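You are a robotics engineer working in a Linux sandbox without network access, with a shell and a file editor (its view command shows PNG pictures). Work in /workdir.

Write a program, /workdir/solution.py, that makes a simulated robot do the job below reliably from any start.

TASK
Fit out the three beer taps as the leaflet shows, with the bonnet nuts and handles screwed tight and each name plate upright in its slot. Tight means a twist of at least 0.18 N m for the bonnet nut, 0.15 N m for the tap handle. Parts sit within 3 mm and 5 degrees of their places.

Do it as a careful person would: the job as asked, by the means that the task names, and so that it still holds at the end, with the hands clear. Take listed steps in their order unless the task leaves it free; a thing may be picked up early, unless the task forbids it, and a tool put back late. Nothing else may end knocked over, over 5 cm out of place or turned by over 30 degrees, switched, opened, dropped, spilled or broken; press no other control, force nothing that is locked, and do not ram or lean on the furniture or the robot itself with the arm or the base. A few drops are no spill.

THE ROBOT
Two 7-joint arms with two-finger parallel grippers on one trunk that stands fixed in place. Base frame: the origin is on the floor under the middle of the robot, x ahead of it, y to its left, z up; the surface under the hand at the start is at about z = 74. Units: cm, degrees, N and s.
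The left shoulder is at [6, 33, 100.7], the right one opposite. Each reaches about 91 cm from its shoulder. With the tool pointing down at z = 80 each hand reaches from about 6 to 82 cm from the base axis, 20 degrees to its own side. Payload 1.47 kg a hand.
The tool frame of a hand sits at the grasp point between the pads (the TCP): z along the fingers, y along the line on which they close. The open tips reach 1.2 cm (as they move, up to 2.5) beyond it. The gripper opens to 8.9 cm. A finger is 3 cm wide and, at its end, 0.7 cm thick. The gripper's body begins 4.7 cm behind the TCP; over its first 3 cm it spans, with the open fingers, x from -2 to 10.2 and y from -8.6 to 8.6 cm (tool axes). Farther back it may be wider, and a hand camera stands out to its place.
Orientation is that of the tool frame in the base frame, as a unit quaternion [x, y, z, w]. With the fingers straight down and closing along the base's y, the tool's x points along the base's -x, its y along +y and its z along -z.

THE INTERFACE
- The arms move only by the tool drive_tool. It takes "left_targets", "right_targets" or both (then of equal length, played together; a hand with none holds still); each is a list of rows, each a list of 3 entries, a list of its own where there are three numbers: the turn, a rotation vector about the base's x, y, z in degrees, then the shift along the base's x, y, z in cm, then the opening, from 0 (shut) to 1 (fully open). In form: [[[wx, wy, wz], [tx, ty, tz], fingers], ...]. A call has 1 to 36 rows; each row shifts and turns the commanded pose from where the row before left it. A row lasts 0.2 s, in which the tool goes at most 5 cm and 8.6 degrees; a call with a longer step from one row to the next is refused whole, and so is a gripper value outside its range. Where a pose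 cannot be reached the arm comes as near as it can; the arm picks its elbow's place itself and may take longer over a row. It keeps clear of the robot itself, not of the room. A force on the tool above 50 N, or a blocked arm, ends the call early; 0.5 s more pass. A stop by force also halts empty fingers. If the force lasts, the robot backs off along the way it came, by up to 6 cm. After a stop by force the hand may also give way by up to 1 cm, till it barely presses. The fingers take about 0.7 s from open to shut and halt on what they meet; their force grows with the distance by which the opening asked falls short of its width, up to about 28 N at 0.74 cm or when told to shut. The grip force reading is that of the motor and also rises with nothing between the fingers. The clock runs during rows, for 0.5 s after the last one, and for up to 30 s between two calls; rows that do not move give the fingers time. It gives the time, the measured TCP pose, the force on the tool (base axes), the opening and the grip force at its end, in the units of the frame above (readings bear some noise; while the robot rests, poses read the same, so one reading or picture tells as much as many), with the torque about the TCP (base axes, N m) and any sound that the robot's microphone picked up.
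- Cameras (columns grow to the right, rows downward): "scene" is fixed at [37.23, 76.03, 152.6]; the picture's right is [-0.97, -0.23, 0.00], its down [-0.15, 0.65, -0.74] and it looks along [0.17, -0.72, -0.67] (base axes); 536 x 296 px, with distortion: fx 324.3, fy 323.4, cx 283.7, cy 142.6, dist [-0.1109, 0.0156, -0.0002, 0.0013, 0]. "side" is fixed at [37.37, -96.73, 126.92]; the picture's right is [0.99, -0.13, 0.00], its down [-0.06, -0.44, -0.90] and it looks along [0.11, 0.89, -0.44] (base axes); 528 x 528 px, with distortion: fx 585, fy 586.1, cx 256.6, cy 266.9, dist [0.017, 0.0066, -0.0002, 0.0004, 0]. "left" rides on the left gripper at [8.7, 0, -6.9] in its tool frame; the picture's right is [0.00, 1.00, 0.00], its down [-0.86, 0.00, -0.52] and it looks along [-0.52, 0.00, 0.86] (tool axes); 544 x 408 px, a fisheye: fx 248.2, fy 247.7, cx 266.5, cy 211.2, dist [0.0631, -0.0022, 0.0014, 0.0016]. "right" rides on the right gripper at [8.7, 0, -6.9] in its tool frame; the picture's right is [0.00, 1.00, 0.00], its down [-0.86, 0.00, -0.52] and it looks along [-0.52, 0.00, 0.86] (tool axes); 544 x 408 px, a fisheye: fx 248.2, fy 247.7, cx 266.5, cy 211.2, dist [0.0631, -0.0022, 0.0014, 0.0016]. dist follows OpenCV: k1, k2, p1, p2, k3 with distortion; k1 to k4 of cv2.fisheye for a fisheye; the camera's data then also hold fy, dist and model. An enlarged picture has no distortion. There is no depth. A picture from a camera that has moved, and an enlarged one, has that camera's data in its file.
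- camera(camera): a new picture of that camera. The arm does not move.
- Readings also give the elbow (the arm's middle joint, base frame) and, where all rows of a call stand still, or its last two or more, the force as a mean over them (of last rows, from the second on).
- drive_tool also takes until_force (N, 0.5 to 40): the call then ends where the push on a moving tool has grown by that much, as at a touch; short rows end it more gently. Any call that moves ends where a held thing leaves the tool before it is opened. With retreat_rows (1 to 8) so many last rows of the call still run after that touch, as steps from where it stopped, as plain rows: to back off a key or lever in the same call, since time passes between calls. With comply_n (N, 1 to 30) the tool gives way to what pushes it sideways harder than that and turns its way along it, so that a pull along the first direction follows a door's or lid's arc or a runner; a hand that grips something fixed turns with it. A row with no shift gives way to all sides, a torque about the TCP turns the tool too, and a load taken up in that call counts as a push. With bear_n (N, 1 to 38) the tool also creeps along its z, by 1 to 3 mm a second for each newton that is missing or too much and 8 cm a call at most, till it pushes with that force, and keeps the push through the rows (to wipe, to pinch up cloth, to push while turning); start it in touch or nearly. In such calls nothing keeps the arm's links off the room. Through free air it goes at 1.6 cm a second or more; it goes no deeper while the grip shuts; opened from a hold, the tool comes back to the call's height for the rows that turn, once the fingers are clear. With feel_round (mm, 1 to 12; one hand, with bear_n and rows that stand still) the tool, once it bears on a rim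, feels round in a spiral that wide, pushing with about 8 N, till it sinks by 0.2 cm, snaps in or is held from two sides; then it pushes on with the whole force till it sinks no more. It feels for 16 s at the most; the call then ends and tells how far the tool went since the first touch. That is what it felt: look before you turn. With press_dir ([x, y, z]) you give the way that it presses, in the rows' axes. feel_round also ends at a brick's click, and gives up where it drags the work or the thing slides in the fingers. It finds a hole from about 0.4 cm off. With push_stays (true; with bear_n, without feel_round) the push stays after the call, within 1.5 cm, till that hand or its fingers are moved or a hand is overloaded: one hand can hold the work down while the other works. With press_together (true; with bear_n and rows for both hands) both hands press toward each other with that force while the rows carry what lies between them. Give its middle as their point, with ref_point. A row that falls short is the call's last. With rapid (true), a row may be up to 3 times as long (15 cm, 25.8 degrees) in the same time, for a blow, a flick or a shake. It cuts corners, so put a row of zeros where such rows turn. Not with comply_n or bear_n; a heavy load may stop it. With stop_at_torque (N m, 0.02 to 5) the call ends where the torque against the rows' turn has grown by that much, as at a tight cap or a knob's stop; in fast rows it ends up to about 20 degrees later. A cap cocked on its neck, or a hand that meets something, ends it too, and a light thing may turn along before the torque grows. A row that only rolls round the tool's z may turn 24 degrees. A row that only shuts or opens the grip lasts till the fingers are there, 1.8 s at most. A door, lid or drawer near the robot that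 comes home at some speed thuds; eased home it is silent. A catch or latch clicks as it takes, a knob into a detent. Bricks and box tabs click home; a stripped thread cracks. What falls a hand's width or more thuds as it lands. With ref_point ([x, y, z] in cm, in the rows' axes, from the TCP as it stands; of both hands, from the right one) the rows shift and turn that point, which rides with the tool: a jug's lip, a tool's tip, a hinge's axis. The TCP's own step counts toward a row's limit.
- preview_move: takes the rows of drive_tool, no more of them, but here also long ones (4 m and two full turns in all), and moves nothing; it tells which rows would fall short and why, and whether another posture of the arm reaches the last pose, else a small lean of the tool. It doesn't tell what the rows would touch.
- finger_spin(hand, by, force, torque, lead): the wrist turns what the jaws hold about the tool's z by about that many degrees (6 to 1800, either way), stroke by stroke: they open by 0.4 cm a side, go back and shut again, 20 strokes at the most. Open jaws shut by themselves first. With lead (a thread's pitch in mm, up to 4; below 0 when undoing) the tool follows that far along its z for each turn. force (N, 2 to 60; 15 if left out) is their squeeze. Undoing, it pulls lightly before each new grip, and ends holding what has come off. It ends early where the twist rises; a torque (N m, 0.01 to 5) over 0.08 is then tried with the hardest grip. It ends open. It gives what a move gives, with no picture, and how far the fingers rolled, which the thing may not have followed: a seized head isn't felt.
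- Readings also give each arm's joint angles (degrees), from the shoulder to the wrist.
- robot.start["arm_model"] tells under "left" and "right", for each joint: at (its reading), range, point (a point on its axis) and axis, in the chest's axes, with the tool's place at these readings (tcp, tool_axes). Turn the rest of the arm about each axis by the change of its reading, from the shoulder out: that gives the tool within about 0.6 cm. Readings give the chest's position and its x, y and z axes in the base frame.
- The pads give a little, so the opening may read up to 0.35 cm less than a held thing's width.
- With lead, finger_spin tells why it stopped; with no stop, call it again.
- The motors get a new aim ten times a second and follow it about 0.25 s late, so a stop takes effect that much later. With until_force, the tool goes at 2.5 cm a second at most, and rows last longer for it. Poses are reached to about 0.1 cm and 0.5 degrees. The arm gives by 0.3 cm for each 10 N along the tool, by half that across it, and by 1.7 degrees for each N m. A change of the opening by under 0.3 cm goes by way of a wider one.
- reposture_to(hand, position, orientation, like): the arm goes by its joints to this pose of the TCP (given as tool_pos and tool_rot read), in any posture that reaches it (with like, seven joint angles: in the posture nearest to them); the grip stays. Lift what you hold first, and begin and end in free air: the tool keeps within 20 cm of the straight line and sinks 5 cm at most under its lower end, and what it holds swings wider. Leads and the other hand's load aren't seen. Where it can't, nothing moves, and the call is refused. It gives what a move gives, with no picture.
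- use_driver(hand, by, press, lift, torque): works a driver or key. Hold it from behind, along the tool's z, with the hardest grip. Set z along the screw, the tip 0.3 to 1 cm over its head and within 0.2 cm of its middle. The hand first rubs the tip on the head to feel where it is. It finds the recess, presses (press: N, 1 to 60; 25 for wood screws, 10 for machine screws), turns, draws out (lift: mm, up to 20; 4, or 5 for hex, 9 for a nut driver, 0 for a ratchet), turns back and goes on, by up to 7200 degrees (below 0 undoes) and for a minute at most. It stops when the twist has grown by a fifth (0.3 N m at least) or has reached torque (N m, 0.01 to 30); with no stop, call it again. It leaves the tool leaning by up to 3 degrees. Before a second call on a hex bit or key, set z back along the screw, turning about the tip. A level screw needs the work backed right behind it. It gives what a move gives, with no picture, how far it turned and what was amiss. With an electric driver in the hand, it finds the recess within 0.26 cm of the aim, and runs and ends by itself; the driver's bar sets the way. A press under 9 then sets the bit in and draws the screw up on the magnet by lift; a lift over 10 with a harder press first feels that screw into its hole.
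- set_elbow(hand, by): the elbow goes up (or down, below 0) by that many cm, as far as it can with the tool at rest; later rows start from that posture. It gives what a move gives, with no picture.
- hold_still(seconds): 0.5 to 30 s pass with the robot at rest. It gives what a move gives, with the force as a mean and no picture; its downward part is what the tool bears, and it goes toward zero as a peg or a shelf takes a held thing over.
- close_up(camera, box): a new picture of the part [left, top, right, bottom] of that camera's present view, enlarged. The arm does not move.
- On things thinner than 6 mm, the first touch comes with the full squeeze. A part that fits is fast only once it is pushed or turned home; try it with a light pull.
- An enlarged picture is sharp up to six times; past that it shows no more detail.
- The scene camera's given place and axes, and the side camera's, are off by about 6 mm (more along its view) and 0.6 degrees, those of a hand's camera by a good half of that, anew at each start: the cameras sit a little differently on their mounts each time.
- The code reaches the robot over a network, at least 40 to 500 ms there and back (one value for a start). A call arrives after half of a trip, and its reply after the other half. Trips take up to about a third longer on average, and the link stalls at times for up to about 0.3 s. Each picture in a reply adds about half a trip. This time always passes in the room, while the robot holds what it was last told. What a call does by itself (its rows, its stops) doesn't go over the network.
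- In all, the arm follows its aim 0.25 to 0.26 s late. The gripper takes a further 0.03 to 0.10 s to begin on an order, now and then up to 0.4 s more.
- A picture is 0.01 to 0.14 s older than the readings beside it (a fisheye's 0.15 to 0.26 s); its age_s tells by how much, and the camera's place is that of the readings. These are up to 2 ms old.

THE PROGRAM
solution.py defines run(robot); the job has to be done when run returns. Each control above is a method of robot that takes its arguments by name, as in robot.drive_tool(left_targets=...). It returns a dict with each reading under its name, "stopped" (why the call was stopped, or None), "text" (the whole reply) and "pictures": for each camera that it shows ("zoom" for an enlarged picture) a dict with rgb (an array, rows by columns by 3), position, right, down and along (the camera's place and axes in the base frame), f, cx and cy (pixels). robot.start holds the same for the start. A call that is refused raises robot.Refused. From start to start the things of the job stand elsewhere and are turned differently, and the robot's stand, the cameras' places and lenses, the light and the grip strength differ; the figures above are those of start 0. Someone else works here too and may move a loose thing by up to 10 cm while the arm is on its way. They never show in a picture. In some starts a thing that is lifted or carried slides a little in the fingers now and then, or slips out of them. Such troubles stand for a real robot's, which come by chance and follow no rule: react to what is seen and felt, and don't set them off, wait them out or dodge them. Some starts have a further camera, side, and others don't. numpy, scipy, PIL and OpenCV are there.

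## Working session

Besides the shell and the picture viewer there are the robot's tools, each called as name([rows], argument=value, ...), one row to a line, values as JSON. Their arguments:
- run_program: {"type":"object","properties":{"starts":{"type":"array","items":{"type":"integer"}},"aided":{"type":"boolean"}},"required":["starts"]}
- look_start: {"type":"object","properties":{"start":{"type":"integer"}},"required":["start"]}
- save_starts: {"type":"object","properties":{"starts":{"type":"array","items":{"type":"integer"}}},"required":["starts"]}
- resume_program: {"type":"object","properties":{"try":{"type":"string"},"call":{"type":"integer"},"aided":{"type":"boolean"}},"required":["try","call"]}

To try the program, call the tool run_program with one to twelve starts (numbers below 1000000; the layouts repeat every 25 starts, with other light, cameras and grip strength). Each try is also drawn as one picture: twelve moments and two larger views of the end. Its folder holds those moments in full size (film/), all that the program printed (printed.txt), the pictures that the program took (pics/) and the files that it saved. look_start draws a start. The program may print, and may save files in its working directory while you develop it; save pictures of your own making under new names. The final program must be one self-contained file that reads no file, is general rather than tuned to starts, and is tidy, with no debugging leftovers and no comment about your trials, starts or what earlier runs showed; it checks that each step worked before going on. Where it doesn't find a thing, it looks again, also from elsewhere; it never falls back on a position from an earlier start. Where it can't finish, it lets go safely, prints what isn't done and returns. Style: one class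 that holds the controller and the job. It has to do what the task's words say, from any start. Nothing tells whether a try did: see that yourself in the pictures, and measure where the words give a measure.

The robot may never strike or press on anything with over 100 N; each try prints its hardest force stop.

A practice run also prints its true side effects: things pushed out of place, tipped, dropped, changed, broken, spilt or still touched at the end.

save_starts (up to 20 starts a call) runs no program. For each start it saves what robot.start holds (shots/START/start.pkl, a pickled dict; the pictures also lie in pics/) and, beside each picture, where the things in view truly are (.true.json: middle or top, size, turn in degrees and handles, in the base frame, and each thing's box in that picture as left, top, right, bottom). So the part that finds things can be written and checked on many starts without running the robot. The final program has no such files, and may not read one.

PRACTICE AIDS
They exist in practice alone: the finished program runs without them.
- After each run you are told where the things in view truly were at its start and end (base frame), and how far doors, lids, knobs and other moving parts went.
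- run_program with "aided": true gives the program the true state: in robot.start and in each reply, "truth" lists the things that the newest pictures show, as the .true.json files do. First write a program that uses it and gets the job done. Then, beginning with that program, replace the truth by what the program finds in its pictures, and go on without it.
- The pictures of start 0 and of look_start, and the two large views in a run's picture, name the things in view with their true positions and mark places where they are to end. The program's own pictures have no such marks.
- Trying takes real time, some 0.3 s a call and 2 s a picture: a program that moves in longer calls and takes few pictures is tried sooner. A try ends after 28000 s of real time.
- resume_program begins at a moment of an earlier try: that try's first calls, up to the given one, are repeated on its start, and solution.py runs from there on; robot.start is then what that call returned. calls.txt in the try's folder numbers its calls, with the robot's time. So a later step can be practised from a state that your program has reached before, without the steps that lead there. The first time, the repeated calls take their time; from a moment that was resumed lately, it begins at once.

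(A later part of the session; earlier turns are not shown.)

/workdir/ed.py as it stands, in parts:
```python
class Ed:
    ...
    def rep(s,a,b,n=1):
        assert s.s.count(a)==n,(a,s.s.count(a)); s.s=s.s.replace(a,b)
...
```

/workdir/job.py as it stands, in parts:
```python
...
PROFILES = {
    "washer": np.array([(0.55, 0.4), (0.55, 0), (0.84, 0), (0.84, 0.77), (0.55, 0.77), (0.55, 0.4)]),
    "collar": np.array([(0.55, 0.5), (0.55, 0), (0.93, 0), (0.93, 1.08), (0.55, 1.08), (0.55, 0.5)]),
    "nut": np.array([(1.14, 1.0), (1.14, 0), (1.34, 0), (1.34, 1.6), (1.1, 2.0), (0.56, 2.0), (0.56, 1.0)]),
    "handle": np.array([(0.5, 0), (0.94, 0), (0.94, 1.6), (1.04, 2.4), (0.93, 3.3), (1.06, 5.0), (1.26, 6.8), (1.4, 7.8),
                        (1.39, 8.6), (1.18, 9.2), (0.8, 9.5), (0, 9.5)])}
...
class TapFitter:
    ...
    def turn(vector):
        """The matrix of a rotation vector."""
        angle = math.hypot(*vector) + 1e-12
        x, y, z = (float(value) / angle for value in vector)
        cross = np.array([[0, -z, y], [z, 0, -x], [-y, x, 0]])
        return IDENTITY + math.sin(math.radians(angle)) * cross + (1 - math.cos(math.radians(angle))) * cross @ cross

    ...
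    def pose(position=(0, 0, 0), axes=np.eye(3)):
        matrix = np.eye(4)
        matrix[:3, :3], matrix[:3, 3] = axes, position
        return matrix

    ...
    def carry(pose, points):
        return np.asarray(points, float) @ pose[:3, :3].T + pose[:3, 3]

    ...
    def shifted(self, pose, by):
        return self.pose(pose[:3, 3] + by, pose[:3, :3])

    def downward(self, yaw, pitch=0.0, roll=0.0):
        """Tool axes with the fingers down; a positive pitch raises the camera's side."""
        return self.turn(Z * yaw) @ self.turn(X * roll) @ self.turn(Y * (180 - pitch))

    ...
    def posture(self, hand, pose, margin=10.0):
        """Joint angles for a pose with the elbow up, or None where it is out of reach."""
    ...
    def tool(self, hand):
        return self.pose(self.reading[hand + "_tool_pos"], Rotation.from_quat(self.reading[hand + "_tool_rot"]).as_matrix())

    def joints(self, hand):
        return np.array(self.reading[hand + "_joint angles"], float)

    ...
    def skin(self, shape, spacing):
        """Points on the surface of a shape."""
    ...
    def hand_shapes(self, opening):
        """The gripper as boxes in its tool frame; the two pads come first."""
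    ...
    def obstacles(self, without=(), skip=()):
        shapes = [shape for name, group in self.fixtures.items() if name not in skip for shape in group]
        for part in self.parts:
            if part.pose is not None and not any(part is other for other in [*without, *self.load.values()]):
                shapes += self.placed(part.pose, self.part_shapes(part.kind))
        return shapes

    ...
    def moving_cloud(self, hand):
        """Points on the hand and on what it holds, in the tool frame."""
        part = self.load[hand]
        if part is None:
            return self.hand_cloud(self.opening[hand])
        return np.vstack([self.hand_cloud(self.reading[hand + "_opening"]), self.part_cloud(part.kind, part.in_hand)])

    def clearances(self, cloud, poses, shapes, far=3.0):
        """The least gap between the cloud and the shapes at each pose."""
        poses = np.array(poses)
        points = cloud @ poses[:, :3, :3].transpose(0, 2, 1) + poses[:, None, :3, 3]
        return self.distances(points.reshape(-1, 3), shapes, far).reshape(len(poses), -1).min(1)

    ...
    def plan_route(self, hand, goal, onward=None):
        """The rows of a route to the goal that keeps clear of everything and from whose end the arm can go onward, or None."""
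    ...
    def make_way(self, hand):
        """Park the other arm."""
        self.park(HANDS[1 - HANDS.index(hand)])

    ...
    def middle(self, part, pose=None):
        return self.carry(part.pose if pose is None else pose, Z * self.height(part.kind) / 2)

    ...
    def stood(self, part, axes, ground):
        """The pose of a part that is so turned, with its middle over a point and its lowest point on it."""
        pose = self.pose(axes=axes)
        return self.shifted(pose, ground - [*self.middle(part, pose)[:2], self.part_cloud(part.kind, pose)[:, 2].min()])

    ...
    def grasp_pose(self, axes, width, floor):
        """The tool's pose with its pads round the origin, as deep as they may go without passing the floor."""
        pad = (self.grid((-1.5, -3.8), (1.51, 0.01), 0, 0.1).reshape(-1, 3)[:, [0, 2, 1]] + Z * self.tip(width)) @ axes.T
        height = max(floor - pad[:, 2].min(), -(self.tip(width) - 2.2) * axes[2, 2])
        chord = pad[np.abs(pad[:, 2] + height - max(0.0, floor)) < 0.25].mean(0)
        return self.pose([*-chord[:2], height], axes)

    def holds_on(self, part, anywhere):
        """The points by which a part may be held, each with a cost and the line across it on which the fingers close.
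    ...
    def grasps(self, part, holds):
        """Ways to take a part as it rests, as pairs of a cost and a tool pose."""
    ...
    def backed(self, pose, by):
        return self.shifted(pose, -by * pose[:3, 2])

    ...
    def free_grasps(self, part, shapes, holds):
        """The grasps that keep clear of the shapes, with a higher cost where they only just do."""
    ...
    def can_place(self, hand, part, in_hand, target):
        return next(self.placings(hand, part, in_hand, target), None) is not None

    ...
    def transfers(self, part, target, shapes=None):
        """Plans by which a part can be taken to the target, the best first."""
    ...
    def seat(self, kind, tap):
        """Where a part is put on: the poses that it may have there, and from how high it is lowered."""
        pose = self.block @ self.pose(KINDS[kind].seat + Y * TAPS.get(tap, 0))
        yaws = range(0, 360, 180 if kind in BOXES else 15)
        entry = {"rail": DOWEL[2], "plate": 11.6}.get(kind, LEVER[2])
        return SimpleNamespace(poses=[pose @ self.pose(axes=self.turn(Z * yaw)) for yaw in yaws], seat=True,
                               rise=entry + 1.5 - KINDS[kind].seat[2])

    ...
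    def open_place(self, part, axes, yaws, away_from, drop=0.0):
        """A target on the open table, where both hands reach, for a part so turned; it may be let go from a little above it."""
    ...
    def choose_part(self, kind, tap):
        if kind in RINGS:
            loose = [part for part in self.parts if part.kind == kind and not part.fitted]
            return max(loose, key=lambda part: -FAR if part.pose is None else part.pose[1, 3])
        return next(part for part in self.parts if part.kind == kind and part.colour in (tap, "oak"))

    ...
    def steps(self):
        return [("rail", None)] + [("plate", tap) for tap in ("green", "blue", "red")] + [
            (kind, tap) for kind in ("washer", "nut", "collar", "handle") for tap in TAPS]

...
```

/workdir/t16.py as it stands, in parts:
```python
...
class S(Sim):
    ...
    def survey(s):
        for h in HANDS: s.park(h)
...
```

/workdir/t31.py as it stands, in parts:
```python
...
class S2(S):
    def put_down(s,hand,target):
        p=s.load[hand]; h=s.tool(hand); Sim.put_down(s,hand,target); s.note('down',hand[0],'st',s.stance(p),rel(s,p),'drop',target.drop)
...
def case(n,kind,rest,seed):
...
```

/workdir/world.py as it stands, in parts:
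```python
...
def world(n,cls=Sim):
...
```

```bash
cd /workdir; cat devjob.py; cat solution.py; cat world.py; cat t16.py; cat t31.py
```

```text
import sys,time,pickle,os,traceback; sys.path.insert(0,'/workdir')
from job import *
np.set_printoptions(suppress=True,precision=2,linewidth=220)
NAME={'rail':'slotted oak rail','plate':'name plate','handle':'tap handle','washer':'ball washer','nut':'bonnet nut','collar':'lever collar'}
class Dev(TapFitter):
    cap=1400; limit=4500
    def __init__(s,robot,resume=None):
        s.robot=robot
        if resume:
            s.__dict__.update(pickle.load(open(resume,'rb'))); s.reading=robot.start; s.hand_clouds={}
        else:
            s.n=0; s.truth={}; s.views=[]; TapFitter.__init__(s,robot)
        s.t0=time.time(); s.out=open('log.txt','w'); s.views=[]; os.makedirs('ov',exist_ok=True); s.cpu=time.process_time()
    def call(s,name,**a):
        cpu=time.process_time()-s.cpu
        s.n+=1
        if s.n>s.cap or time.time()-s.t0>s.limit: raise RuntimeError('cap')
        try: r=TapFitter.call(s,name,**a)
        except Exception as e:
            s.note('REFUSED',name,e); raise
        s.cpu=time.process_time()
        if r.get('truth'): s.truth=r['truth']
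        if r.get('pictures') and name in('camera','close_up') and a['camera'] in HANDS:
            s.last_pic=dict(n=s.n,hand=a['camera'],data=list(r['pictures'].values())[0],reading={k:v for k,v in s.reading.items() if k not in('pictures','arm_model','truth')})
            s.views.append(s.last_pic)
        h='left' if 'left_targets' in a else 'right' if 'right_targets' in a else a.get('hand')
        if h and 'left_tool_pos' in r:
            o={k:v for k,v in a.items() if not k.endswith('targets') and k not in('position','orientation','like','hand')}
            T=s.tool(h); rel=T[:3,3]-(s.block[:3,3] if s.block is not None else 0)
            print(f"   #{s.n} t{r['clock']} cpu{cpu:.1f} {name[:6]} {h[0]} rows{len(a.get(h+'_targets',[]))} {o} rel{rel} z{T[:3,2]} op{r[h+'_opening']} F{r[h+'_force']} M{r[h+'_wrist_torque']} j{np.round(r[h+'_joint angles']).astype(int)} {r['stopped'] or ''} {s.msg()}",file=s.out,flush=True)
        return r
    def msg(s): return [l for l in s.reading['text'].split('\n') if not l.startswith(('left_','right_','chest','clock','left joints','right joints','truth'))]
    def note(s,*w): print(f'#{s.n} t{s.reading["clock"]}',*w,file=s.out,flush=True)
    def true_error(s,part,pose):
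        c=s.middle(part,pose); ts=[np.array(t['centre'])-c for t in (s.truth or []) if t.get('name')==NAME[part.kind] and 'centre' in t]
        return min(ts,key=np.linalg.norm) if ts else None
    def seen_at(s,v,part,pose,edges,share):
        im=cv2.resize(v.rgb[...,::-1],None,fx=1,fy=1)
        for u in s.visible_edges(v,pose,edges)[1]: cv2.circle(im,tuple(int(x) for x in u*16),12,(0,255,0),-1,cv2.LINE_AA,4)
        cv2.putText(im,f'{s.n} {part.kind} {share:.2f}',(5,20),0,.6,(0,0,255),2)
        cv2.imwrite(f'ov/{s.n:04d}_{part.kind}.jpg',im)
        held=any(part is p for p in s.load.values()); old=v.tool@part.in_hand if held else part.pose
        s.last_pic.update(kind=part.kind,held=held,old=old,pose=pose,truth=s.truth)
        s.note('seen',part.kind,'held' if held else '',f'{share:.2f}','moved',pose[:3,3]-old[:3,3],s.turn_of(pose@np.linalg.inv(old)),'true',s.true_error(part,pose))
    def checkpoint(s,tag):
        pickle.dump({k:v for k,v in s.__dict__.items() if k not in('robot','out','views','reading','hand_clouds','last_pic')},open(f'ck{s.n}.pkl','wb'))
        s.note('=====',tag)
    def attempt(s,step,*a,**k):
        if step.__name__ in('fit_part','clear_the_way'): s.checkpoint(f'{step.__name__} '+' '.join(str(getattr(x,'kind',x)) for x in a))
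        return TapFitter.attempt(s,step,*a,**k)
    def save(s):
        pickle.dump(dict(start=s.robot.start,log=s.views),open('log.pkl','wb'))
def go(robot,resume=None,body=None):
    j=Dev(robot,resume)
    try: body(j) if body else j.work()
    except Exception as e:
        j.note(traceback.format_exc()); print('ERR',j.n,repr(e)[:200])
    j.save()
import sys; sys.path.insert(0,'/workdir')
from devjob import *
def body(j):
    j.cap=700; j.limit=2400; j.drops=[]
    rng=np.random.default_rng(int(abs(j.robot.start['left_tool_pos'][0]*100)))
    j.survey(); j.attempt(j.clear_the_way,True,tries=1)
    def drop(part,tap):
        target=j.seat(part.kind,tap)
        hand=j.fetch(part,target)
        if hand is None: return
        for pose in itertools.islice(j.placings(hand,part,part.in_hand,target),5):
            rows=j.plan_route(hand,j.shifted(pose,Z*target.rise))
            if rows: break
        else: rows=[j.tool(hand)]*3
        k=max(0,int(len(rows)*rng.uniform(.3,1.05))-2)
        first=max(0,k-20)
        if first: j.follow(hand,rows[:first])
        seq=[j.tool(hand)]+rows[first:k+4]+[rows[min(k+3,len(rows)-1)]]*2
        T=[[j.turn_of(b[:3,:3]@a[:3,:3].T).tolist(),(b-a)[:3,3].tolist(),0.0 if i<k-first else float((part.width+1.5)/8.88)] for i,(a,b) in enumerate(zip(seq,seq[1:]))]
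        j.call('drive_tool',**{hand+'_targets':T}); j.opening[hand]=part.width+1.5; j.load[hand]=None
        near=j.tool(hand)[:3,3]; known=[j.middle(p) for p in j.parts if p is not part and p.pose is not None and p.kind==part.kind]
        j.lose(part,near); j.back_away(hand); j.checkpoint('drop '+part.kind)
        n0=j.n; T=[]; ground=np.array([*near[:2],TABLE])
        hand=HANDS[int(near[1]<0)]
        def mine():
            for t in j.truth:
                if t['name']==NAME[part.kind] and all(np.linalg.norm(t['centre']-c)>1.2 for c in known): T.append(t)
        for o in ([-12, 9, 32], [-12, -9, 32], [4, -9, 36], [4, 9, 36]):
            if j.view_from(hand,ground+o,ground+np.multiply(o,[.3,.3,0])): j.wide_view(hand); mine()
        j.note('DROP',part.kind,part.colour,'from',near-j.block[:3,3],T[-1:],len(T))
        if T:
            t=T[-1]; c=np.array(t['centre']); h=j.height(part.kind)
            ax=j.turn(Z*t['yaw'])@j.turn(Y*t.get('tilt',0))
            part.pose=j.pose(c-ax[:,2]*h/2,ax) if part.kind!='rail' else j.pose(c-Z*.8,j.turn(Z*(t['yaw']-90)))
            hand=j.face(part)
            if hand: j.close_up(hand,c,KINDS[part.kind].view)
            if part.kind in('handle','plate'): j.fixtures.setdefault('dropped',[]).append(j.rod(c-Z*2,c+Z*2,5))
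        j.drops.append(dict(n0=n0,n1=j.n,kind=part.kind,colour=part.colour,near=near,truth=T[-1:] ,index=[i for i,p in enumerate(j.parts) if p is part][0]))
        pickle.dump(j.drops,open('drops.pkl','wb'))
    rail=j.choose_part('rail',None)
    if rng.random()<.4: j.attempt(drop,rail,None,tries=1)
    else:
        j.attempt(j.fit_part,rail,None)
    for tap in TAPS: j.attempt(drop,j.choose_part('plate',tap),tap,tries=1)
    for kind in('nut','collar','washer','handle'):
        for part,tap in zip([p for p in j.parts if p.kind==kind],TAPS):
            if part.pose is not None: j.attempt(drop,part,tap,tries=1)
def run(robot): go(robot,body=body)
# offline planning sandbox from the truth, with a kinematic fake robot
from off import *
import copy
C=pickle.load(open('/workdir/cal.pkl','rb')); P=pickle.load(open('/workdir/parts.pkl','rb'))
START=pickle.load(open('/workdir/runs/020_start4/log.pkl','rb'))['start']
class Fake:
    class Refused(Exception): pass
    def __init__(s): s.start=START; s.q={h:np.array(START[h+'_joint angles'],float) for h in HANDS}; s.op={h:8.88 for h in HANDS}; s.clock=0; s.short=0
    def reply(s,stopped=None):
        r=dict(stopped=stopped,clock=round(s.clock,1),text='')
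        for h in HANDS:
            T=s.j.forward(h,s.q[h])[0]; p=s.j.load[h]
            r.update({h+'_tool_pos':T[:3,3].tolist(),h+'_tool_rot':Rotation.from_matrix(T[:3,:3]).as_quat().tolist(),h+'_joint angles':s.q[h].tolist(),h+'_opening':max(s.op[h],p.width if p else 0),h+'_force':[0,0,0],h+'_wrist_torque':[0,0,0]})
        return r
    def drive_tool(s,**a):
        h='left' if 'left_targets' in a else 'right'; T=s.j.forward(h,s.q[h])[0]; s.clock+=.9
        for w,t,f in a[h+'_targets']:
            assert np.linalg.norm(t)<=5.001 and (np.linalg.norm(w)<=8.6 or abs(np.dot(w,T[:3,2]))>.999*np.linalg.norm(w)),(w,t)
            T=s.j.nudged(T,t,w); s.op[h]=f*8.88; s.clock+=.2; q=s.q[h]
            for k in range(12):
                tool,pts,ax=s.j.forward(h,q); e=np.r_[(T[:3,3]-tool[:3,3])/20,np.radians(s.j.turn_of(T@np.linalg.inv(tool)))]
                J=np.vstack([np.cross(ax,tool[:3,3]-pts).T/20,ax.T]); q=np.clip(q+np.degrees(J.T@np.linalg.solve(J@J.T+2e-3*np.eye(6),e)),*s.j.arm[h].limits.T)
                if abs(e).max()<2e-4: break
            s.q[h]=q
        return s.reply()
    def reposture_to(s,hand,like,**a): s.q[hand]=np.array(like); s.clock+=5; s.j.notes.append('R'); return s.reply()
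    def hold_still(s,seconds): s.clock+=seconds; return s.reply()
class Sim(TapFitter):
    def measure(s,views,part,any_way=False): return True
    def portrait(s,hand,part): return SimpleNamespace(eye=s.carry(s.tool(hand),MOUNT))
    def search_views(s,near): s.note('LOOK_FOR'); return []
    def measure_held(s,*a,**k): return 0
    def confirm(s,part,hand=None): part.fitted=True
    def note(s,*w): s.notes.append(' '.join(map(str,w)))
def world(n,cls=Sim):
    r=Fake(); j=cls(r); r.j=j; j.notes=[]; j.reading=r.reply(); parts,fx=copy.deepcopy(P[n])
    tr=TR[str(n)]; errs=[]
    for p,q in zip(j.parts,parts):
        c=centre(j,q); t=min((t for t in tr if t['name']==NAME[q.kind]),key=lambda t:np.linalg.norm(np.array(t['centre'])-c))
        p.pose=j.shifted(q.pose,np.array(t['centre'])-c)
        if q.kind in('rail','plate'): p.pose[:3,:3]=j.turn(Z*((t['yaw']+180)%180-90))
    j.block=j.pose([*(nominal(n)[:2]-[.1,0]),74])
    j.fixtures={'taps':j.placed(j.block,j.tap_shapes()),'leaflet':fx['leaflet'],'boards':[fx['boards'][0],j.box([*fx['boards'][1].pose[:2,3],74.3],RACK)],
      'pegs':j.placed(j.shifted(fx['boards'][0].pose,-.45*Z),[j.rod(PEG*i*[1,1,0],PEG*[i,i,1],.9) for i in(-1,0,1)]),
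      'rack':[x for p in j.parts if p.kind=='plate' for x in j.placed(p.pose,[j.box(Z*.7,[.8,3.6,.7])])]}
    return j
def rel(j,p): return (j.middle(p)-j.block[:3,3])[:2].round(1)
from world import *
import sys,traceback
class S(Sim):
    def drag(s,part):
        t=time.time(); r0=rel(s,part); ok=Sim.drag(s,part); s.note('drag',ok,'->',rel(s,part)); return ok
    def withdraw(s,part):
        ok=Sim.withdraw(s,part); s.note('withdraw',ok,'->',rel(s,part)); return ok
    def put_down(s,hand,target):
        p=s.load[hand]; Sim.put_down(s,hand,target); s.note('down',p.kind,rel(s,p))
    def note(s,*w):
        if w[0] not in('touch',): Sim.note(s,*w)
    def put_on(s,hand,target):
        part=s.load[hand]; seated=s.bring(hand,target); s.creep(hand,seated); part.pose=target.poses[0]; s.let_go(hand)
    def screw(s,part,entry):
        top=part.pose[:3,3]+Z*THREADS[part.kind].grip; h=s.come_over(top,KINDS[part.kind].width+SLACK); part.pose=s.shifted(part.pose,-.65*Z)
    def survey(s):
        for h in HANDS: s.park(h)
def job(n,steps=None):
    j=world(n,S); t0=time.time(); st=j.steps(); j.steps=lambda:st[:steps]
    nt=j.note; cnt=[0]
    def note(*w):
        nt(*w); cnt[0]+=w[0]=='SETBACK'
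        if cnt[0]>2: raise KeyError
    j.note=note
    try: j.work()
    except KeyError: pass
    print(n,f'{time.time()-t0:.0f}s sim {j.robot.clock:.0f}',' | '.join(j.notes).replace('array',''),flush=True); return j
if __name__=='__main__':
    for n in [int(a) for a in sys.argv[1:]] or STARTS: job(n)
from t16 import *
class S2(S):
    def put_down(s,hand,target):
        p=s.load[hand]; h=s.tool(hand); Sim.put_down(s,hand,target); s.note('down',hand[0],'st',s.stance(p),rel(s,p),'drop',target.drop)
    def take(s,hand,part,grasp):
        s.note('take',hand[0],'lean %.0f'%np.degrees(np.arccos(-grasp[2,2]))); S.take(s,hand,part,grasp)
    def put_on(s,hand,target):
        S.put_on(s,hand,target); s.note('on','lean %.0f'%np.degrees(np.arccos(-s.tool(hand)[2,2])))
def case(n,kind,rest,seed):
    rng=np.random.default_rng(seed); j=world(n,S2); j.survey(); t0=time.time()
    steps=j.steps(); k=[i for i,s in enumerate(steps) if s[0]==kind][rng.integers(3)]
    for kd,tap in steps[:k]:
        p=j.choose_part(kd,tap); 
        if kd=='plate': j.slots.append(p.pose)
        p.pose=j.seat(kd,tap).poses[0]; p.fitted=True
    tap=steps[k][1]; p=j.choose_part(kind,tap)
    if kind=='plate': j.slots.append(p.pose)
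    while True:
        at=j.carry(j.block,[rng.uniform(-28,12),rng.uniform(-35,20),0]); p.pose=None; p.near=at
        pose=j.stood(p,j.turn(Z*rng.uniform(0,360))@j.turn(RESTS[kind][rest]),j.grounded(at,p))
        if j.distances(j.part_cloud(kind,pose)+Z*.05,j.obstacles()).min()>0: break
    p.pose=pose; r0=(j.middle(p)-j.block[:3,3]).round(); c0=j.robot.clock
    tr=j.attempt(j.fit_part,p,tap,tries=2)
    print('OK  ' if not tr else 'FAIL',n,kind,rest,seed,r0,pose[:2,2].round(1),f'{time.time()-t0:.0f}s sim {j.robot.clock-c0:.0f}',' | '.join(j.notes).replace('array',''),flush=True); return j
if __name__=='__main__':
    kind,rest=sys.argv[1],int(sys.argv[2])
    for seed in range(int(sys.argv[3]),int(sys.argv[4])): case([0,7,10,14,2,1,19,13][seed%8],kind,rest,seed)
```

```bash
cd /workdir; cat ed.py; timeout 500 python t31.py nut 2 1 2
```

```text
class Ed:
    def __init__(s,f='/workdir/job.py'): s.f=f; s.s=open(f).read()
    def rep(s,a,b,n=1):
        assert s.s.count(a)==n,(a,s.s.count(a)); s.s=s.s.replace(a,b)
    def between(s,a,b,new):
        assert s.s.count(a)==1,(a,s.s.count(a)); i=s.s.index(a); k=s.s.index(b,i+1); s.s=s.s[:i]+new+s.s[k:]
    def __enter__(s): return s
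    def __exit__(s,t,*a):
        if t is None: compile(s.s,s.f,'exec'); open(s.f,'w').write(s.s)
FAIL 7 nut 2 1 [ 10. -27.   1.] [-0.  0.] 130s sim 343 free nut [ 10.02 -27.07   1.  ] | take r lean 0 | down r st 2 [-20.  -6.] drop 0.0 | free nut [-20.  -6.   1.] | take r lean 0 | down r st 2 [-20.   0.] drop 0.0 | free nut [-20.   0.   1.] | R | take r lean 0 | down r st 2 [-20.  -6.] drop 0.0 | free nut [-20.  -6.   1.] | take r lean 0 | down r st 2 [-20.   0.] drop 0.0 | free nut [-20.   0.   1.] | take r lean 0 | down r st 2 [-20.  -6.] drop 0.0 | free nut [-20.  -6.   1.] | take r lean 0 | down r st 2 [-20.   0.] drop 0.0 | SETBACK the nut could not be brought to its seat | free nut [-20.   0.   1.] | R | take r lean 0 | down r st 2 [-20.  -6.] drop 0.0 | free nut [-20.  -6.   1.] | take r lean 0 | down r st 2 [-20.   0.] drop 0.0 | free nut [-20.   0.   1.] | take r lean 0 | down r st 2 [-20.  -6.] drop 0.0 | free nut [-20.  -6.   1.] | take r lean 0 | down r st 2 [-20.   0.] drop 0.0 | free nut [-20.   0.   1.] | R | take r lean 0 | down r st 2 [-20.  -6.] drop 0.0 | free nut [-20.  -6.   1.] | take r lean 0 | down r st 2 [-20.   0.] drop 0.0 | SETBACK the nut could not be brought to its seat
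```

```bash
cd /workdir; cat > t33.py <<'EOF'
from t16 import *
import sys
for n in (7,0,10):
    j=world(n,S); j.survey()
    for kd,tap in j.steps()[:7]:
        p=j.choose_part(kd,tap); p.pose=j.seat(kd,tap).poses[0]; p.fitted=True
    p=j.choose_part('nut','red'); p.pose=j.stood(p,j.turn(Y*180),j.carry(j.block,[-20,-6,0])); p.near=j.middle(p)
    print(n,j.block[:3,3])
    for drop in (.4,1.3):
        t=j.open_place(p,j.turn(Y*90),range(0,360,30),None,drop)
        print(drop,sorted({tuple((j.middle(p,q)-j.block[:3,3])[:2].round()) for q in t.poses}))
        shapes=j.obstacles(without=[p]); G=j.free_grasps(p,shapes,j.holds_on(p,True))
        st={}
        for c,g in G:
            lean=round(np.degrees(np.arccos(-g[2,2])))
            for h in HANDS:
                ok=all(j.posture(h,j.backed(g,b)) is not None for b in(0,HOVER))
                st.setdefault(lean,[0,0,None]); st[lean][0]+=1; st[lean][1]+=ok
                if ok and not st[lean][2] and np.random.rand()<.05: st[lean][2]=j.can_place(h,p,np.linalg.inv(g)@p.pose,t)
        print(st)
EOF
timeout 550 python t33.py
```

```text
7 [54.65  1.   74.  ]
0.4 [(np.float64(-23.0), np.float64(-3.0)), (np.float64(-20.0), np.float64(0.0)), (np.float64(-20.0), np.float64(3.0))]
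{0: [240, 220, False], 15: [448, 408, False], 30: [388, 343, False], 45: [302, 226, False]}
1.3 [(np.float64(-23.0), np.float64(-3.0)), (np.float64(-20.0), np.float64(0.0)), (np.float64(-20.0), np.float64(3.0))]
{0: [240, 220, False], 15: [448, 408, False], 30: [388, 343, False], 45: [302, 226, False]}
0 [64.65  1.   74.  ]
0.4 [(np.float64(-23.0), np.float64(-3.0)), (np.float64(-23.0), np.float64(0.0)), (np.float64(-20.0), np.float64(0.0))]
{0: [240, 220, False], 15: [448, 410, False], 30: [390, 352, False], 45: [300, 264, False]}
1.3 [(np.float64(-23.0), np.float64(-3.0)), (np.float64(-23.0), np.float64(0.0)), (np.float64(-20.0), np.float64(0.0))]
{0: [240, 220, False], 15: [448, 410, False], 30: [390, 352, False], 45: [300, 264, False]}
10 [74.65 -4.   74.  ]
0.4 [(np.float64(-26.0), np.float64(-3.0)), (np.float64(-26.0), np.float64(0.0)), (np.float64(-26.0), np.float64(3.0))]
{0: [240, 220, False], 15: [448, 373, False], 30: [390, 317, False], 45: [306, 250, False]}
1.3 [(np.float64(-26.0), np.float64(-3.0)), (np.float64(-26.0), np.float64(0.0)), (np.float64(-26.0), np.float64(3.0))]
{0: [240, 220, False], 15: [448, 373, False], 30: [390, 317, False], 45: [306, 250, False]}
```

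```bash
cd /workdir; cat > t33.py <<'EOF'
from t16 import *
import sys
n=0
j=world(n,S); j.survey()
for kd,tap in j.steps()[:7]:
    p=j.choose_part(kd,tap); p.pose=j.seat(kd,tap).poses[0]; p.fitted=True
p=j.choose_part('nut','red'); p.pose=j.stood(p,j.turn(Y*180),j.carry(j.block,[-20,-6,0])); p.near=j.middle(p)
for pitch in (0,30,45,55,65,75,-15,-30,-35,-40,-45):
    g=j.grasp_pose(j.downward(0,pitch),2.7,-1.1+.12); g=j.shifted(g,Z*1.1)
    print(pitch,g[:3,3],[round(j.carry(g,j.skin(s,.5))[:,2].min(),2) for s in j.hand_shapes(2.7)], 'wrist',j.backed(g,WRIST_BACK)[2,3]-WRIST_ASIDE*np.linalg.norm(g[:2,2]))
shapes=j.obstacles(without=[p]); G=j.grasps(p,j.holds_on(p,True))
print(sorted({round(np.degrees(np.arccos(-g[2,2]))) for c,g in G}))
for s in shapes:
    if np.linalg.norm(s.pose[:2,3]-p.pose[:2,3])<14: print(s.pose[:3,3]-j.block[:3,3],s.half)
EOF
timeout 550 python t33.py; for s in 0 2 3; do timeout 150 python t31.py nut 2 $s $((s+1)); done
```

```text
0 [0.   0.   2.65] [np.float64(0.12), np.float64(0.12), np.float64(1.02), np.float64(3.89), np.float64(5.51), np.float64(6.74), np.float64(1.02), np.float64(3.89), np.float64(5.51), np.float64(6.74), np.float64(7.25), np.float64(10.65), np.float64(14.15), np.float64(10.85), np.float64(11.41), np.float64(9.24), np.float64(17.65)] wrist 27.351559996934473
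30 [-0.56  0.    3.06] [np.float64(0.1), np.float64(0.1), np.float64(1.22), np.float64(3.48), np.float64(5.22), np.float64(6.28), np.float64(1.22), np.float64(3.48), np.float64(5.22), np.float64(6.28), np.float64(5.75), np.float64(8.39), np.float64(11.15), np.float64(11.71), np.float64(6.56), np.float64(3.9), np.float64(13.76)] wrist 20.653222742025626
45 [-0.73  0.    2.97] [np.float64(0.08), np.float64(0.08), np.float64(1.22), np.float64(2.92), np.float64(4.53), np.float64(5.4), np.float64(1.22), np.float64(2.92), np.float64(4.53), np.float64(5.4), np.float64(4.38), np.float64(6.36), np.float64(8.45), np.float64(10.96), np.float64(3.38), np.float64(0.75), np.float64(10.33)] wrist 15.062269370883008
55 [-0.84  0.    2.8 ] [np.float64(0.08), np.float64(0.08), np.float64(1.17), np.float64(2.44), np.float64(3.91), np.float64(4.61), np.float64(1.17), np.float64(2.44), np.float64(3.91), np.float64(4.61), np.float64(3.31), np.float64(4.77), np.float64(6.33), np.float64(10.04), np.float64(1.12), np.float64(-1.39), np.float64(7.64)] wrist 10.742553669158735
65 [-0.79  0.    2.55] [np.float64(0.07), np.float64(0.07), np.float64(1.09), np.float64(1.89), np.float64(3.17), np.float64(3.69), np.float64(1.09), np.float64(1.89), np.float64(3.17), np.float64(3.69), np.float64(2.14), np.float64(3.03), np.float64(4.01), np.float64(8.82), np.float64(-1.32), np.float64(-3.75), np.float64(4.73)] wrist 6.100077049468602
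75 [-0.44  0.    2.22] [np.float64(0.07), np.float64(0.07), np.float64(0.98), np.float64(1.29), np.float64(2.34), np.float64(2.65), np.float64(0.98), np.float64(1.29), np.float64(2.34), np.float64(2.65), np.float64(0.9), np.float64(1.2), np.float64(1.58), np.float64(7.34), np.float64(-3.75), np.float64(-6.16), np.float64(1.67)] wrist 1.2758988146953554
-15 [0.5  0.   2.95] [np.float64(0.11), np.float64(0.11), np.float64(1.16), np.float64(3.81), np.float64(5.55), np.float64(6.73), np.float64(1.16), np.float64(3.81), np.float64(5.55), np.float64(6.73), np.float64(6.72), np.float64(9.85), np.float64(13.09), np.float64(9.35), np.float64(13.53), np.float64(11.83), np.float64(16.25)] wrist 24.844870916053814
-30 [0.56 0.   3.06] [np.float64(0.1), np.float64(0.1), np.float64(1.22), np.float64(3.48), np.float64(5.22), np.float64(6.28), np.float64(1.22), np.float64(3.48), np.float64(5.22), np.float64(6.28), np.float64(5.75), np.float64(8.39), np.float64(11.15), np.float64(7.21), np.float64(14.74), np.float64(13.63), np.float64(13.76)] wrist 20.65322274202516
-35 [0.6  0.   3.05] [np.float64(0.09), np.float64(0.09), np.float64(1.23), np.float64(3.32), np.float64(5.03), np.float64(6.03), np.float64(1.23), np.float64(3.32), np.float64(5.03), np.float64(6.03), np.float64(5.33), np.float64(7.77), np.float64(10.32), np.float64(6.39), np.float64(14.72), np.float64(13.85), np.float64(12.71)] wrist 18.9279717789256
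-40 [0.65 0.   3.02] [np.float64(0.09), np.float64(0.09), np.float64(1.23), np.float64(3.13), np.float64(4.8), np.float64(5.74), np.float64(1.23), np.float64(3.13), np.float64(4.8), np.float64(5.74), np.float64(4.88), np.float64(7.09), np.float64(9.42), np.float64(5.51), np.float64(14.29), np.float64(13.93), np.float64(11.56)] wrist 17.059580794024555
-45 [0.73 0.   2.97] [np.float64(0.08), np.float64(0.08), np.float64(1.22), np.float64(2.92), np.float64(4.53), np.float64(5.4), np.float64(1.22), np.float64(2.92), np.float64(4.53), np.float64(5.4), np.float64(4.38), np.float64(6.36), np.float64(8.45), np.float64(4.6), np.float64(13.74), np.float64(13.9), np.float64(10.33)] wrist 15.062269370882454
[0, 15, 30, 45, 55, 65]
[-10.2   0.    3.4] [0.6  0.6  1.97]
[-7.9   0.    7.47] [1.   1.   1.27]
[-7.9  0.  10.5] [0.5 0.5 2.5]
[ -6.95 -10.     6.2 ] [1.25 1.25 4.25]
[-10.2 -10.    3.4] [0.6  0.6  1.97]
[ -7.9  -10.     7.47] [1.   1.   1.27]
[ -7.9 -10.   10.5] [0.5 0.5 2.5]
[-7.9   0.    9.19] [0.84 0.84 0.39]
[ -7.9  -10.     9.19] [0.84 0.84 0.39]
OK   0 nut 2 0 [-17. -33.   1.] [-0. -0.] 11s sim 101 free nut [-17.21 -32.75   1.  ] | R | take r lean 45 | down r st 1 [-20.  -3.] drop 1.3 | R | take r lean 15 | on lean 75
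OK   10 nut 2 2 [-16.  10.   1.] [-0. -0.] 23s sim 113 free nut [-16.06   9.78   1.  ] | take l lean 0 | down l st 2 [-26.   6.] drop 0.0 | free nut [-26.   6.   1.] | R | take l lean 45 | down l st 1 [-26.  -0.] drop 1.3 | take r lean 15 | on lean 75
OK   14 nut 2 3 [-19.   9.   1.] [0. 0.] 7s sim 84 free nut [-18.53   9.07   1.  ] | take r lean 45 | down r st 1 [-26. -15.] drop 0.4 | R | take r lean 15 | on lean 75
```

```bash
cd /workdir; python - <<'EOF'
from ed import Ed
with Ed() as e:
    e.rep("a positive pitch raises the camera's side","a positive pitch lowers the camera's side")
    e.rep("for pitch in (0, 15, -15, 30, -30, 45, -45, 55, 65):","for pitch in (0, 15, -15, 30, -30, 45, -45, 55, -55, 65):")
EOF
(timeout 280 python t31.py nut 2 1 2; timeout 250 python t31.py nut 2 4 6) & (timeout 500 python t31.py nut 2 6 10) ; wait
```

```text
OK   19 nut 2 6 [-14. -15.   1.] [ 0. -0.] 9s sim 89 free nut [-14.27 -14.7    1.  ] | R | take l lean 45 | down l st 1 [-20. -15.] drop 0.4 | take l lean 15 | on lean 75
OK   13 nut 2 7 [8. 8. 1.] [-0. -0.] 18s sim 128 free nut [7.89 7.66 1.  ] | take l lean 45 | down l st 1 [-11. -18.] drop 1.3 | free nut [-11.   -18.     1.31] | take r lean 0 | down r st 1 [-17. -15.] drop 0.0 | R | take r lean 15 | on lean 75
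OK   0 nut 2 8 [ 11. -17.   1.] [-0.  0.] 11s sim 98 free nut [ 11.49 -17.47   1.  ] | take r lean 45 | down r st 1 [-20.  -3.] drop 1.3 | R | take l lean 15 | on lean 75
OK   7 nut 2 9 [-17.  -2.   1.] [-0.  0.] 25s sim 112 free nut [-16.53  -1.83   1.  ] | R | take r lean 0 | down r st 2 [-20.   3.] drop 0.0 | free nut [-20.   3.   1.] | R | take r lean 45 | down r st 1 [-23.   0.] drop 0.4 | take r lean 15 | on lean 75
FAIL 7 nut 2 1 [ 10. -27.   1.] [-0.  0.] 153s sim 343 free nut [ 10.02 -27.07   1.  ] | take r lean 0 | down r st 2 [-20.  -6.] drop 0.0 | free nut [-20.  -6.   1.] | take r lean 0 | down r st 2 [-20.   0.] drop 0.0 | free nut [-20.   0.   1.] | R | take r lean 0 | down r st 2 [-20.  -6.] drop 0.0 | free nut [-20.  -6.   1.] | take r lean 0 | down r st 2 [-20.   0.] drop 0.0 | free nut [-20.   0.   1.] | take r lean 0 | down r st 2 [-20.  -6.] drop 0.0 | free nut [-20.  -6.   1.] | take r lean 0 | down r st 2 [-20.   0.] drop 0.0 | SETBACK the nut could not be brought to its seat | free nut [-20.   0.   1.] | R | take r lean 0 | down r st 2 [-20.  -6.] drop 0.0 | free nut [-20.  -6.   1.] | take r lean 0 | down r st 2 [-20.   0.] drop 0.0 | free nut [-20.   0.   1.] | take r lean 0 | down r st 2 [-20.  -6.] drop 0.0 | free nut [-20.  -6.   1.] | take r lean 0 | down r st 2 [-20.   0.] drop 0.0 | free nut [-20.   0.   1.] | R | take r lean 0 | down r st 2 [-20.  -6.] drop 0.0 | free nut [-20.  -6.   1.] | take r lean 0 | down r st 2 [-20.   0.] drop 0.0 | SETBACK the nut could not be brought to its seat
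OK   2 nut 2 4 [-8. 19.  1.] [-0. -0.] 10s sim 77 free nut [-7.55 18.69  1.  ] | take l lean 45 | down l st 1 [-17.  -6.] drop 1.3 | R | take l lean 15 | on lean 75
FAIL 1 nut 2 5 [ 4. -7.  1.] [ 0. -0.] 42s sim 12 free nut [ 4.32 -6.66  1.  ] | drag False -> [ 4.3 -6.7] | withdraw False -> [ 4.3 -6.7] | SETBACK there is no way to take the nut | free nut [ 4.32 -6.66  1.  ] | drag False -> [ 4.3 -6.7] | withdraw False -> [ 4.3 -6.7] | SETBACK there is no way to take the nut
```

```bash
cd /workdir; cat > t33.py <<'EOF'
from t31 import *
class Stop(Exception): pass
def pd(s,hand,target):
    Sim.put_down(s,hand,target); global J; J=s; raise Stop
S2.put_down=pd
try: case(7,'nut',2,1)
except Stop: pass
j=J; p=[p for p in j.parts if p.near is not None][0]
print([(q.kind,rel(j,q)) for q in j.parts if not q.fitted])
for drop in (.4,1.3):
    t=j.open_place(p,j.turn(Y*90),range(0,360,30),None,drop)
    print(drop,sorted({tuple((j.middle(p,q)-j.block[:3,3])[:2].round().tolist()) for q in t.poses}))
    shapes=j.obstacles(without=[p]); G=j.free_grasps(p,shapes,j.holds_on(p,True))
    st={}
    for c,g in G:
        lean=round(np.degrees(np.arccos(-g[2,2])))*int(np.sign(-g[2,0]+1e-6))
        for h in HANDS:
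            ok=all(j.posture(h,j.backed(g,b)) is not None for b in(0,HOVER))
            st.setdefault(lean,[0,0,0,0]); st[lean][0]+=1; st[lean][1]+=ok
            if ok and abs(lean)>40 and np.random.rand()<.1: st[lean][2]+=1; st[lean][3]+=j.can_place(h,p,np.linalg.inv(g)@p.pose,t)
    print(st)
    L=list(itertools.islice(j.transfers(p,t),14)); print(len(L),[(pl.hand[0],pl.pose[:3,2].round(1)) for pl in L])
    for pl in L[:12]:
        j.make_way(pl.hand); j.opening[pl.hand]=3.8
        print(pl.hand,j.posture(pl.hand,pl.pose).round(),j.plan_route(pl.hand,j.backed(pl.pose,HOVER),onward=pl.pose) is not None)
EOF
timeout 550 python t33.py
```

```text
[('handle', array([-2.4, 44.8])), ('handle', array([-8.9,  6.6])), ('handle', array([-28.2,  17.4])), ('collar', array([-15.2,   8.2])), ('nut', array([ -2. , -42.4])), ('collar', array([-0.2, 22.3])), ('nut', array([-20.,  -6.])), ('collar', array([-17. ,  34.1]))]
0.4 [(-23.0, -3.0), (-20.0, 0.0), (-20.0, 3.0)]
{0: [240, 220, 0, 0], 15: [208, 193, 0, 0], -15: [240, 215, 0, 0], 30: [182, 172, 0, 0], -30: [206, 171, 0, 0], 45: [148, 110, 13, 0], -45: [154, 116, 11, 0], -55: [142, 96, 13, 0]}
0 []
1.3 [(-23.0, -3.0), (-20.0, 0.0), (-20.0, 3.0)]
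{0: [240, 220, 0, 0], 15: [208, 193, 0, 0], -15: [240, 215, 0, 0], 30: [182, 172, 0, 0], -30: [206, 171, 0, 0], 45: [148, 110, 14, 0], -45: [154, 116, 7, 0], -55: [142, 96, 9, 0]}
0 []
```

```bash
cd /workdir; python - <<'EOF'
from ed import Ed
with Ed() as e:
    e.rep('''        poses = [pose @ np.linalg.inv(in_hand) for pose in target.poses]
        width, shapes''','''        seats = target.poses
        if part.kind in PROFILES and abs(seats[0][2, 2]) < 0.5:
            seats, in_hand = [self.spun(seat, -Z) for seat in seats], self.spun(in_hand, Z)
        poses = [seat @ np.linalg.inv(in_hand) for seat in seats]
        width, shapes''')
    e.rep('''    def downward(self''','''    def spun(self, pose, toward):
        """The pose turned about its own z till its x comes nearest to a direction."""
        x, y, _ = toward @ pose[:3, :3]
        return pose @ self.pose(axes=self.turn(Z * np.degrees(np.arctan2(y, x))))

    def downward(self''')
EOF
(timeout 280 python t31.py nut 2 1 3; timeout 250 python t31.py nut 2 3 5) & (timeout 500 python t31.py nut 2 6 12) ; wait
```

```text
OK   7 nut 2 1 [ 10. -27.   1.] [-0.  0.] 6s sim 79 free nut [ 10.02 -27.07   1.  ] | take r lean 45 | down r st 1 [-20.  -6.] drop 0.4 | take r lean 15 | on lean 75
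OK   19 nut 2 6 [-14. -15.   1.] [ 0. -0.] 7s sim 89 free nut [-14.27 -14.7    1.  ] | R | take l lean 45 | down l st 1 [-20. -15.] drop 0.4 | take l lean 15 | on lean 75
OK   10 nut 2 2 [-16.  10.   1.] [-0. -0.] 8s sim 87 free nut [-16.06   9.78   1.  ] | take l lean 45 | down l st 1 [-26.   6.] drop 0.4 | R | take r lean 15 | on lean 75
OK   14 nut 2 3 [-19.   9.   1.] [0. 0.] 8s sim 80 free nut [-18.53   9.07   1.  ] | take l lean 45 | down l st 1 [-23. -12.] drop 0.4 | take l lean 15 | on lean 75
OK   2 nut 2 4 [-8. 19.  1.] [-0. -0.] 8s sim 78 free nut [-7.55 18.69  1.  ] | take l lean 45 | down l st 1 [-20.  -6.] drop 0.4 | R | take l lean 15 | on lean 75
FAIL 13 nut 2 7 [8. 8. 1.] [-0. -0.] 43s sim 62 free nut [7.89 7.66 1.  ] | take l lean 45 | down l st 1 [-14. -18.] drop 0.4 | SETBACK no free way for the left arm | SETBACK no free way for the left arm
OK   0 nut 2 8 [ 11. -17.   1.] [-0.  0.] 6s sim 77 free nut [ 11.49 -17.47   1.  ] | take r lean 45 | down r st 1 [-20.  -3.] drop 0.4 | take r lean 15 | on lean 75
FAIL 7 nut 2 9 [-17.  -2.   1.] [-0.  0.] 25s sim 55 free nut [-16.53  -1.83   1.  ] | R | take r lean 45 | down r st 1 [-23.   0.] drop 0.4 | SETBACK no free way for the right arm | SETBACK no free way for the right arm
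OK   10 nut 2 10 [-20.  11.   1.] [-0. -0.] 8s sim 87 free nut [-19.69  10.56   1.  ] | R | take l lean 45 | down l st 1 [-26.   6.] drop 0.4 | take r lean 15 | on lean 75
OK   14 nut 2 11 [-8. -2.  1.] [-0. -0.] 23s sim 114 free nut [-8.03 -1.92  1.  ] | R | drag True -> [-16.7  -4.2] | free nut [-16.72  -4.25   1.  ] | take l lean 45 | down l st 1 [-23. -12.] drop 0.4 | take l lean 15 | on lean 75
```

```bash
cd /workdir; cat > t33.py <<'EOF'
from t31 import *
import traceback
class Stop(Exception): pass
def nt(s,*w):
    global J; J=s
    if w[0]=='SETBACK': traceback.print_exc(limit=-5); raise Stop
S2.note=nt
for n,seed in ((7,9),(13,7)):
    try: case(n,'nut',2,seed)
    except Stop: pass
    j=J
    for h in HANDS: print(h,j.joints(h).round(),j.tool(h)[:3].round(2), j.clearances(j.moving_cloud(h),[j.tool(h)],j.obstacles()+[j.table]))
    print(j.arm['left'].limits.T)
    pickle.dump(j.__dict__|{'robot':None},open(f'stuck{n}.pkl','wb'))
EOF
timeout 550 python t33.py
```

```text
left [ 37. -49. -47. 125. -34.  93.  30.] [[  0.87   0.5    0.    34.  ]
 [  0.5   -0.87   0.    52.  ]
 [  0.    -0.    -1.   106.  ]] [3.]
right [  62.   15.  -15.  119. -172.  -35.  102.] [[-0.5   0.86  0.12 31.85]
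 [ 0.86  0.49  0.15 -2.52]
 [ 0.07  0.18 -0.98 83.83]] [3.]
[[-175. -116. -175.   -3. -175.  -95. -175.]
 [ 175.  118.  175.  181.  175.  178.  175.]]
left [135.  31. -72. 145.  -5.   7.  34.] [[ 0.61 -0.57  0.55 34.19]
 [-0.65 -0.76 -0.07 -4.76]
 [ 0.46 -0.32 -0.83 81.5 ]] [3.]
right [-32. -27.  -2. 128.  -1.  80. 117.] [[ -0.87  -0.5    0.    34.  ]
 [ -0.5    0.87  -0.   -52.  ]
 [ -0.    -0.    -1.   106.  ]] [3.]
[[-175. -116. -175.   -3. -175.  -95. -175.]
 [ 175.  118.  175.  181.  175.  178.  175.]]Traceback (most recent call last):
  File "/workdir/job.py", line 1412, in seize
    plan = self.hover(plans(), KINDS[part.kind].width + SLACK)
  File "/workdir/job.py", line 1425, in hover
    self.make_way(plan.hand)
    ~~~~~~~~~~~~~^^^^^^^^^^^
  File "/workdir/job.py", line 1003, in make_way
    self.park(HANDS[1 - HANDS.index(hand)])
    ~~~~~~~~~^^^^^^^^^^^^^^^^^^^^^^^^^^^^^^
  File "/workdir/job.py", line 898, in park
    self.travel_to_any(hand, sorted(poses, key=lambda pose: -np.sum(pose[:3, :3] * self.tool(hand)[:3, :3])))
    ~~~~~~~~~~~~~~~~~~^^^^^^^^^^^^^^^^^^^^^^^^^^^^^^^^^^^^^^^^^^^^^^^^^^^^^^^^^^^^^^^^^^^^^^^^^^^^^^^^^^^^^^^
  File "/workdir/job.py", line 911, in travel_to_any
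    raise self.Setback("no free way for the %s arm" % hand)
job.TapFitter.Setback: no free way for the right arm
Traceback (most recent call last):
  File "/workdir/job.py", line 1412, in seize
    plan = self.hover(plans(), KINDS[part.kind].width + SLACK)
  File "/workdir/job.py", line 1425, in hover
    self.make_way(plan.hand)
    ~~~~~~~~~~~~~^^^^^^^^^^^
  File "/workdir/job.py", line 1003, in make_way
    self.park(HANDS[1 - HANDS.index(hand)])
    ~~~~~~~~~^^^^^^^^^^^^^^^^^^^^^^^^^^^^^^
  File "/workdir/job.py", line 898, in park
    self.travel_to_any(hand, sorted(poses, key=lambda pose: -np.sum(pose[:3, :3] * self.tool(hand)[:3, :3])))
    ~~~~~~~~~~~~~~~~~~^^^^^^^^^^^^^^^^^^^^^^^^^^^^^^^^^^^^^^^^^^^^^^^^^^^^^^^^^^^^^^^^^^^^^^^^^^^^^^^^^^^^^^^
  File "/workdir/job.py", line 911, in travel_to_any
    raise self.Setback("no free way for the %s arm" % hand)
job.TapFitter.Setback: no free way for the left arm
```

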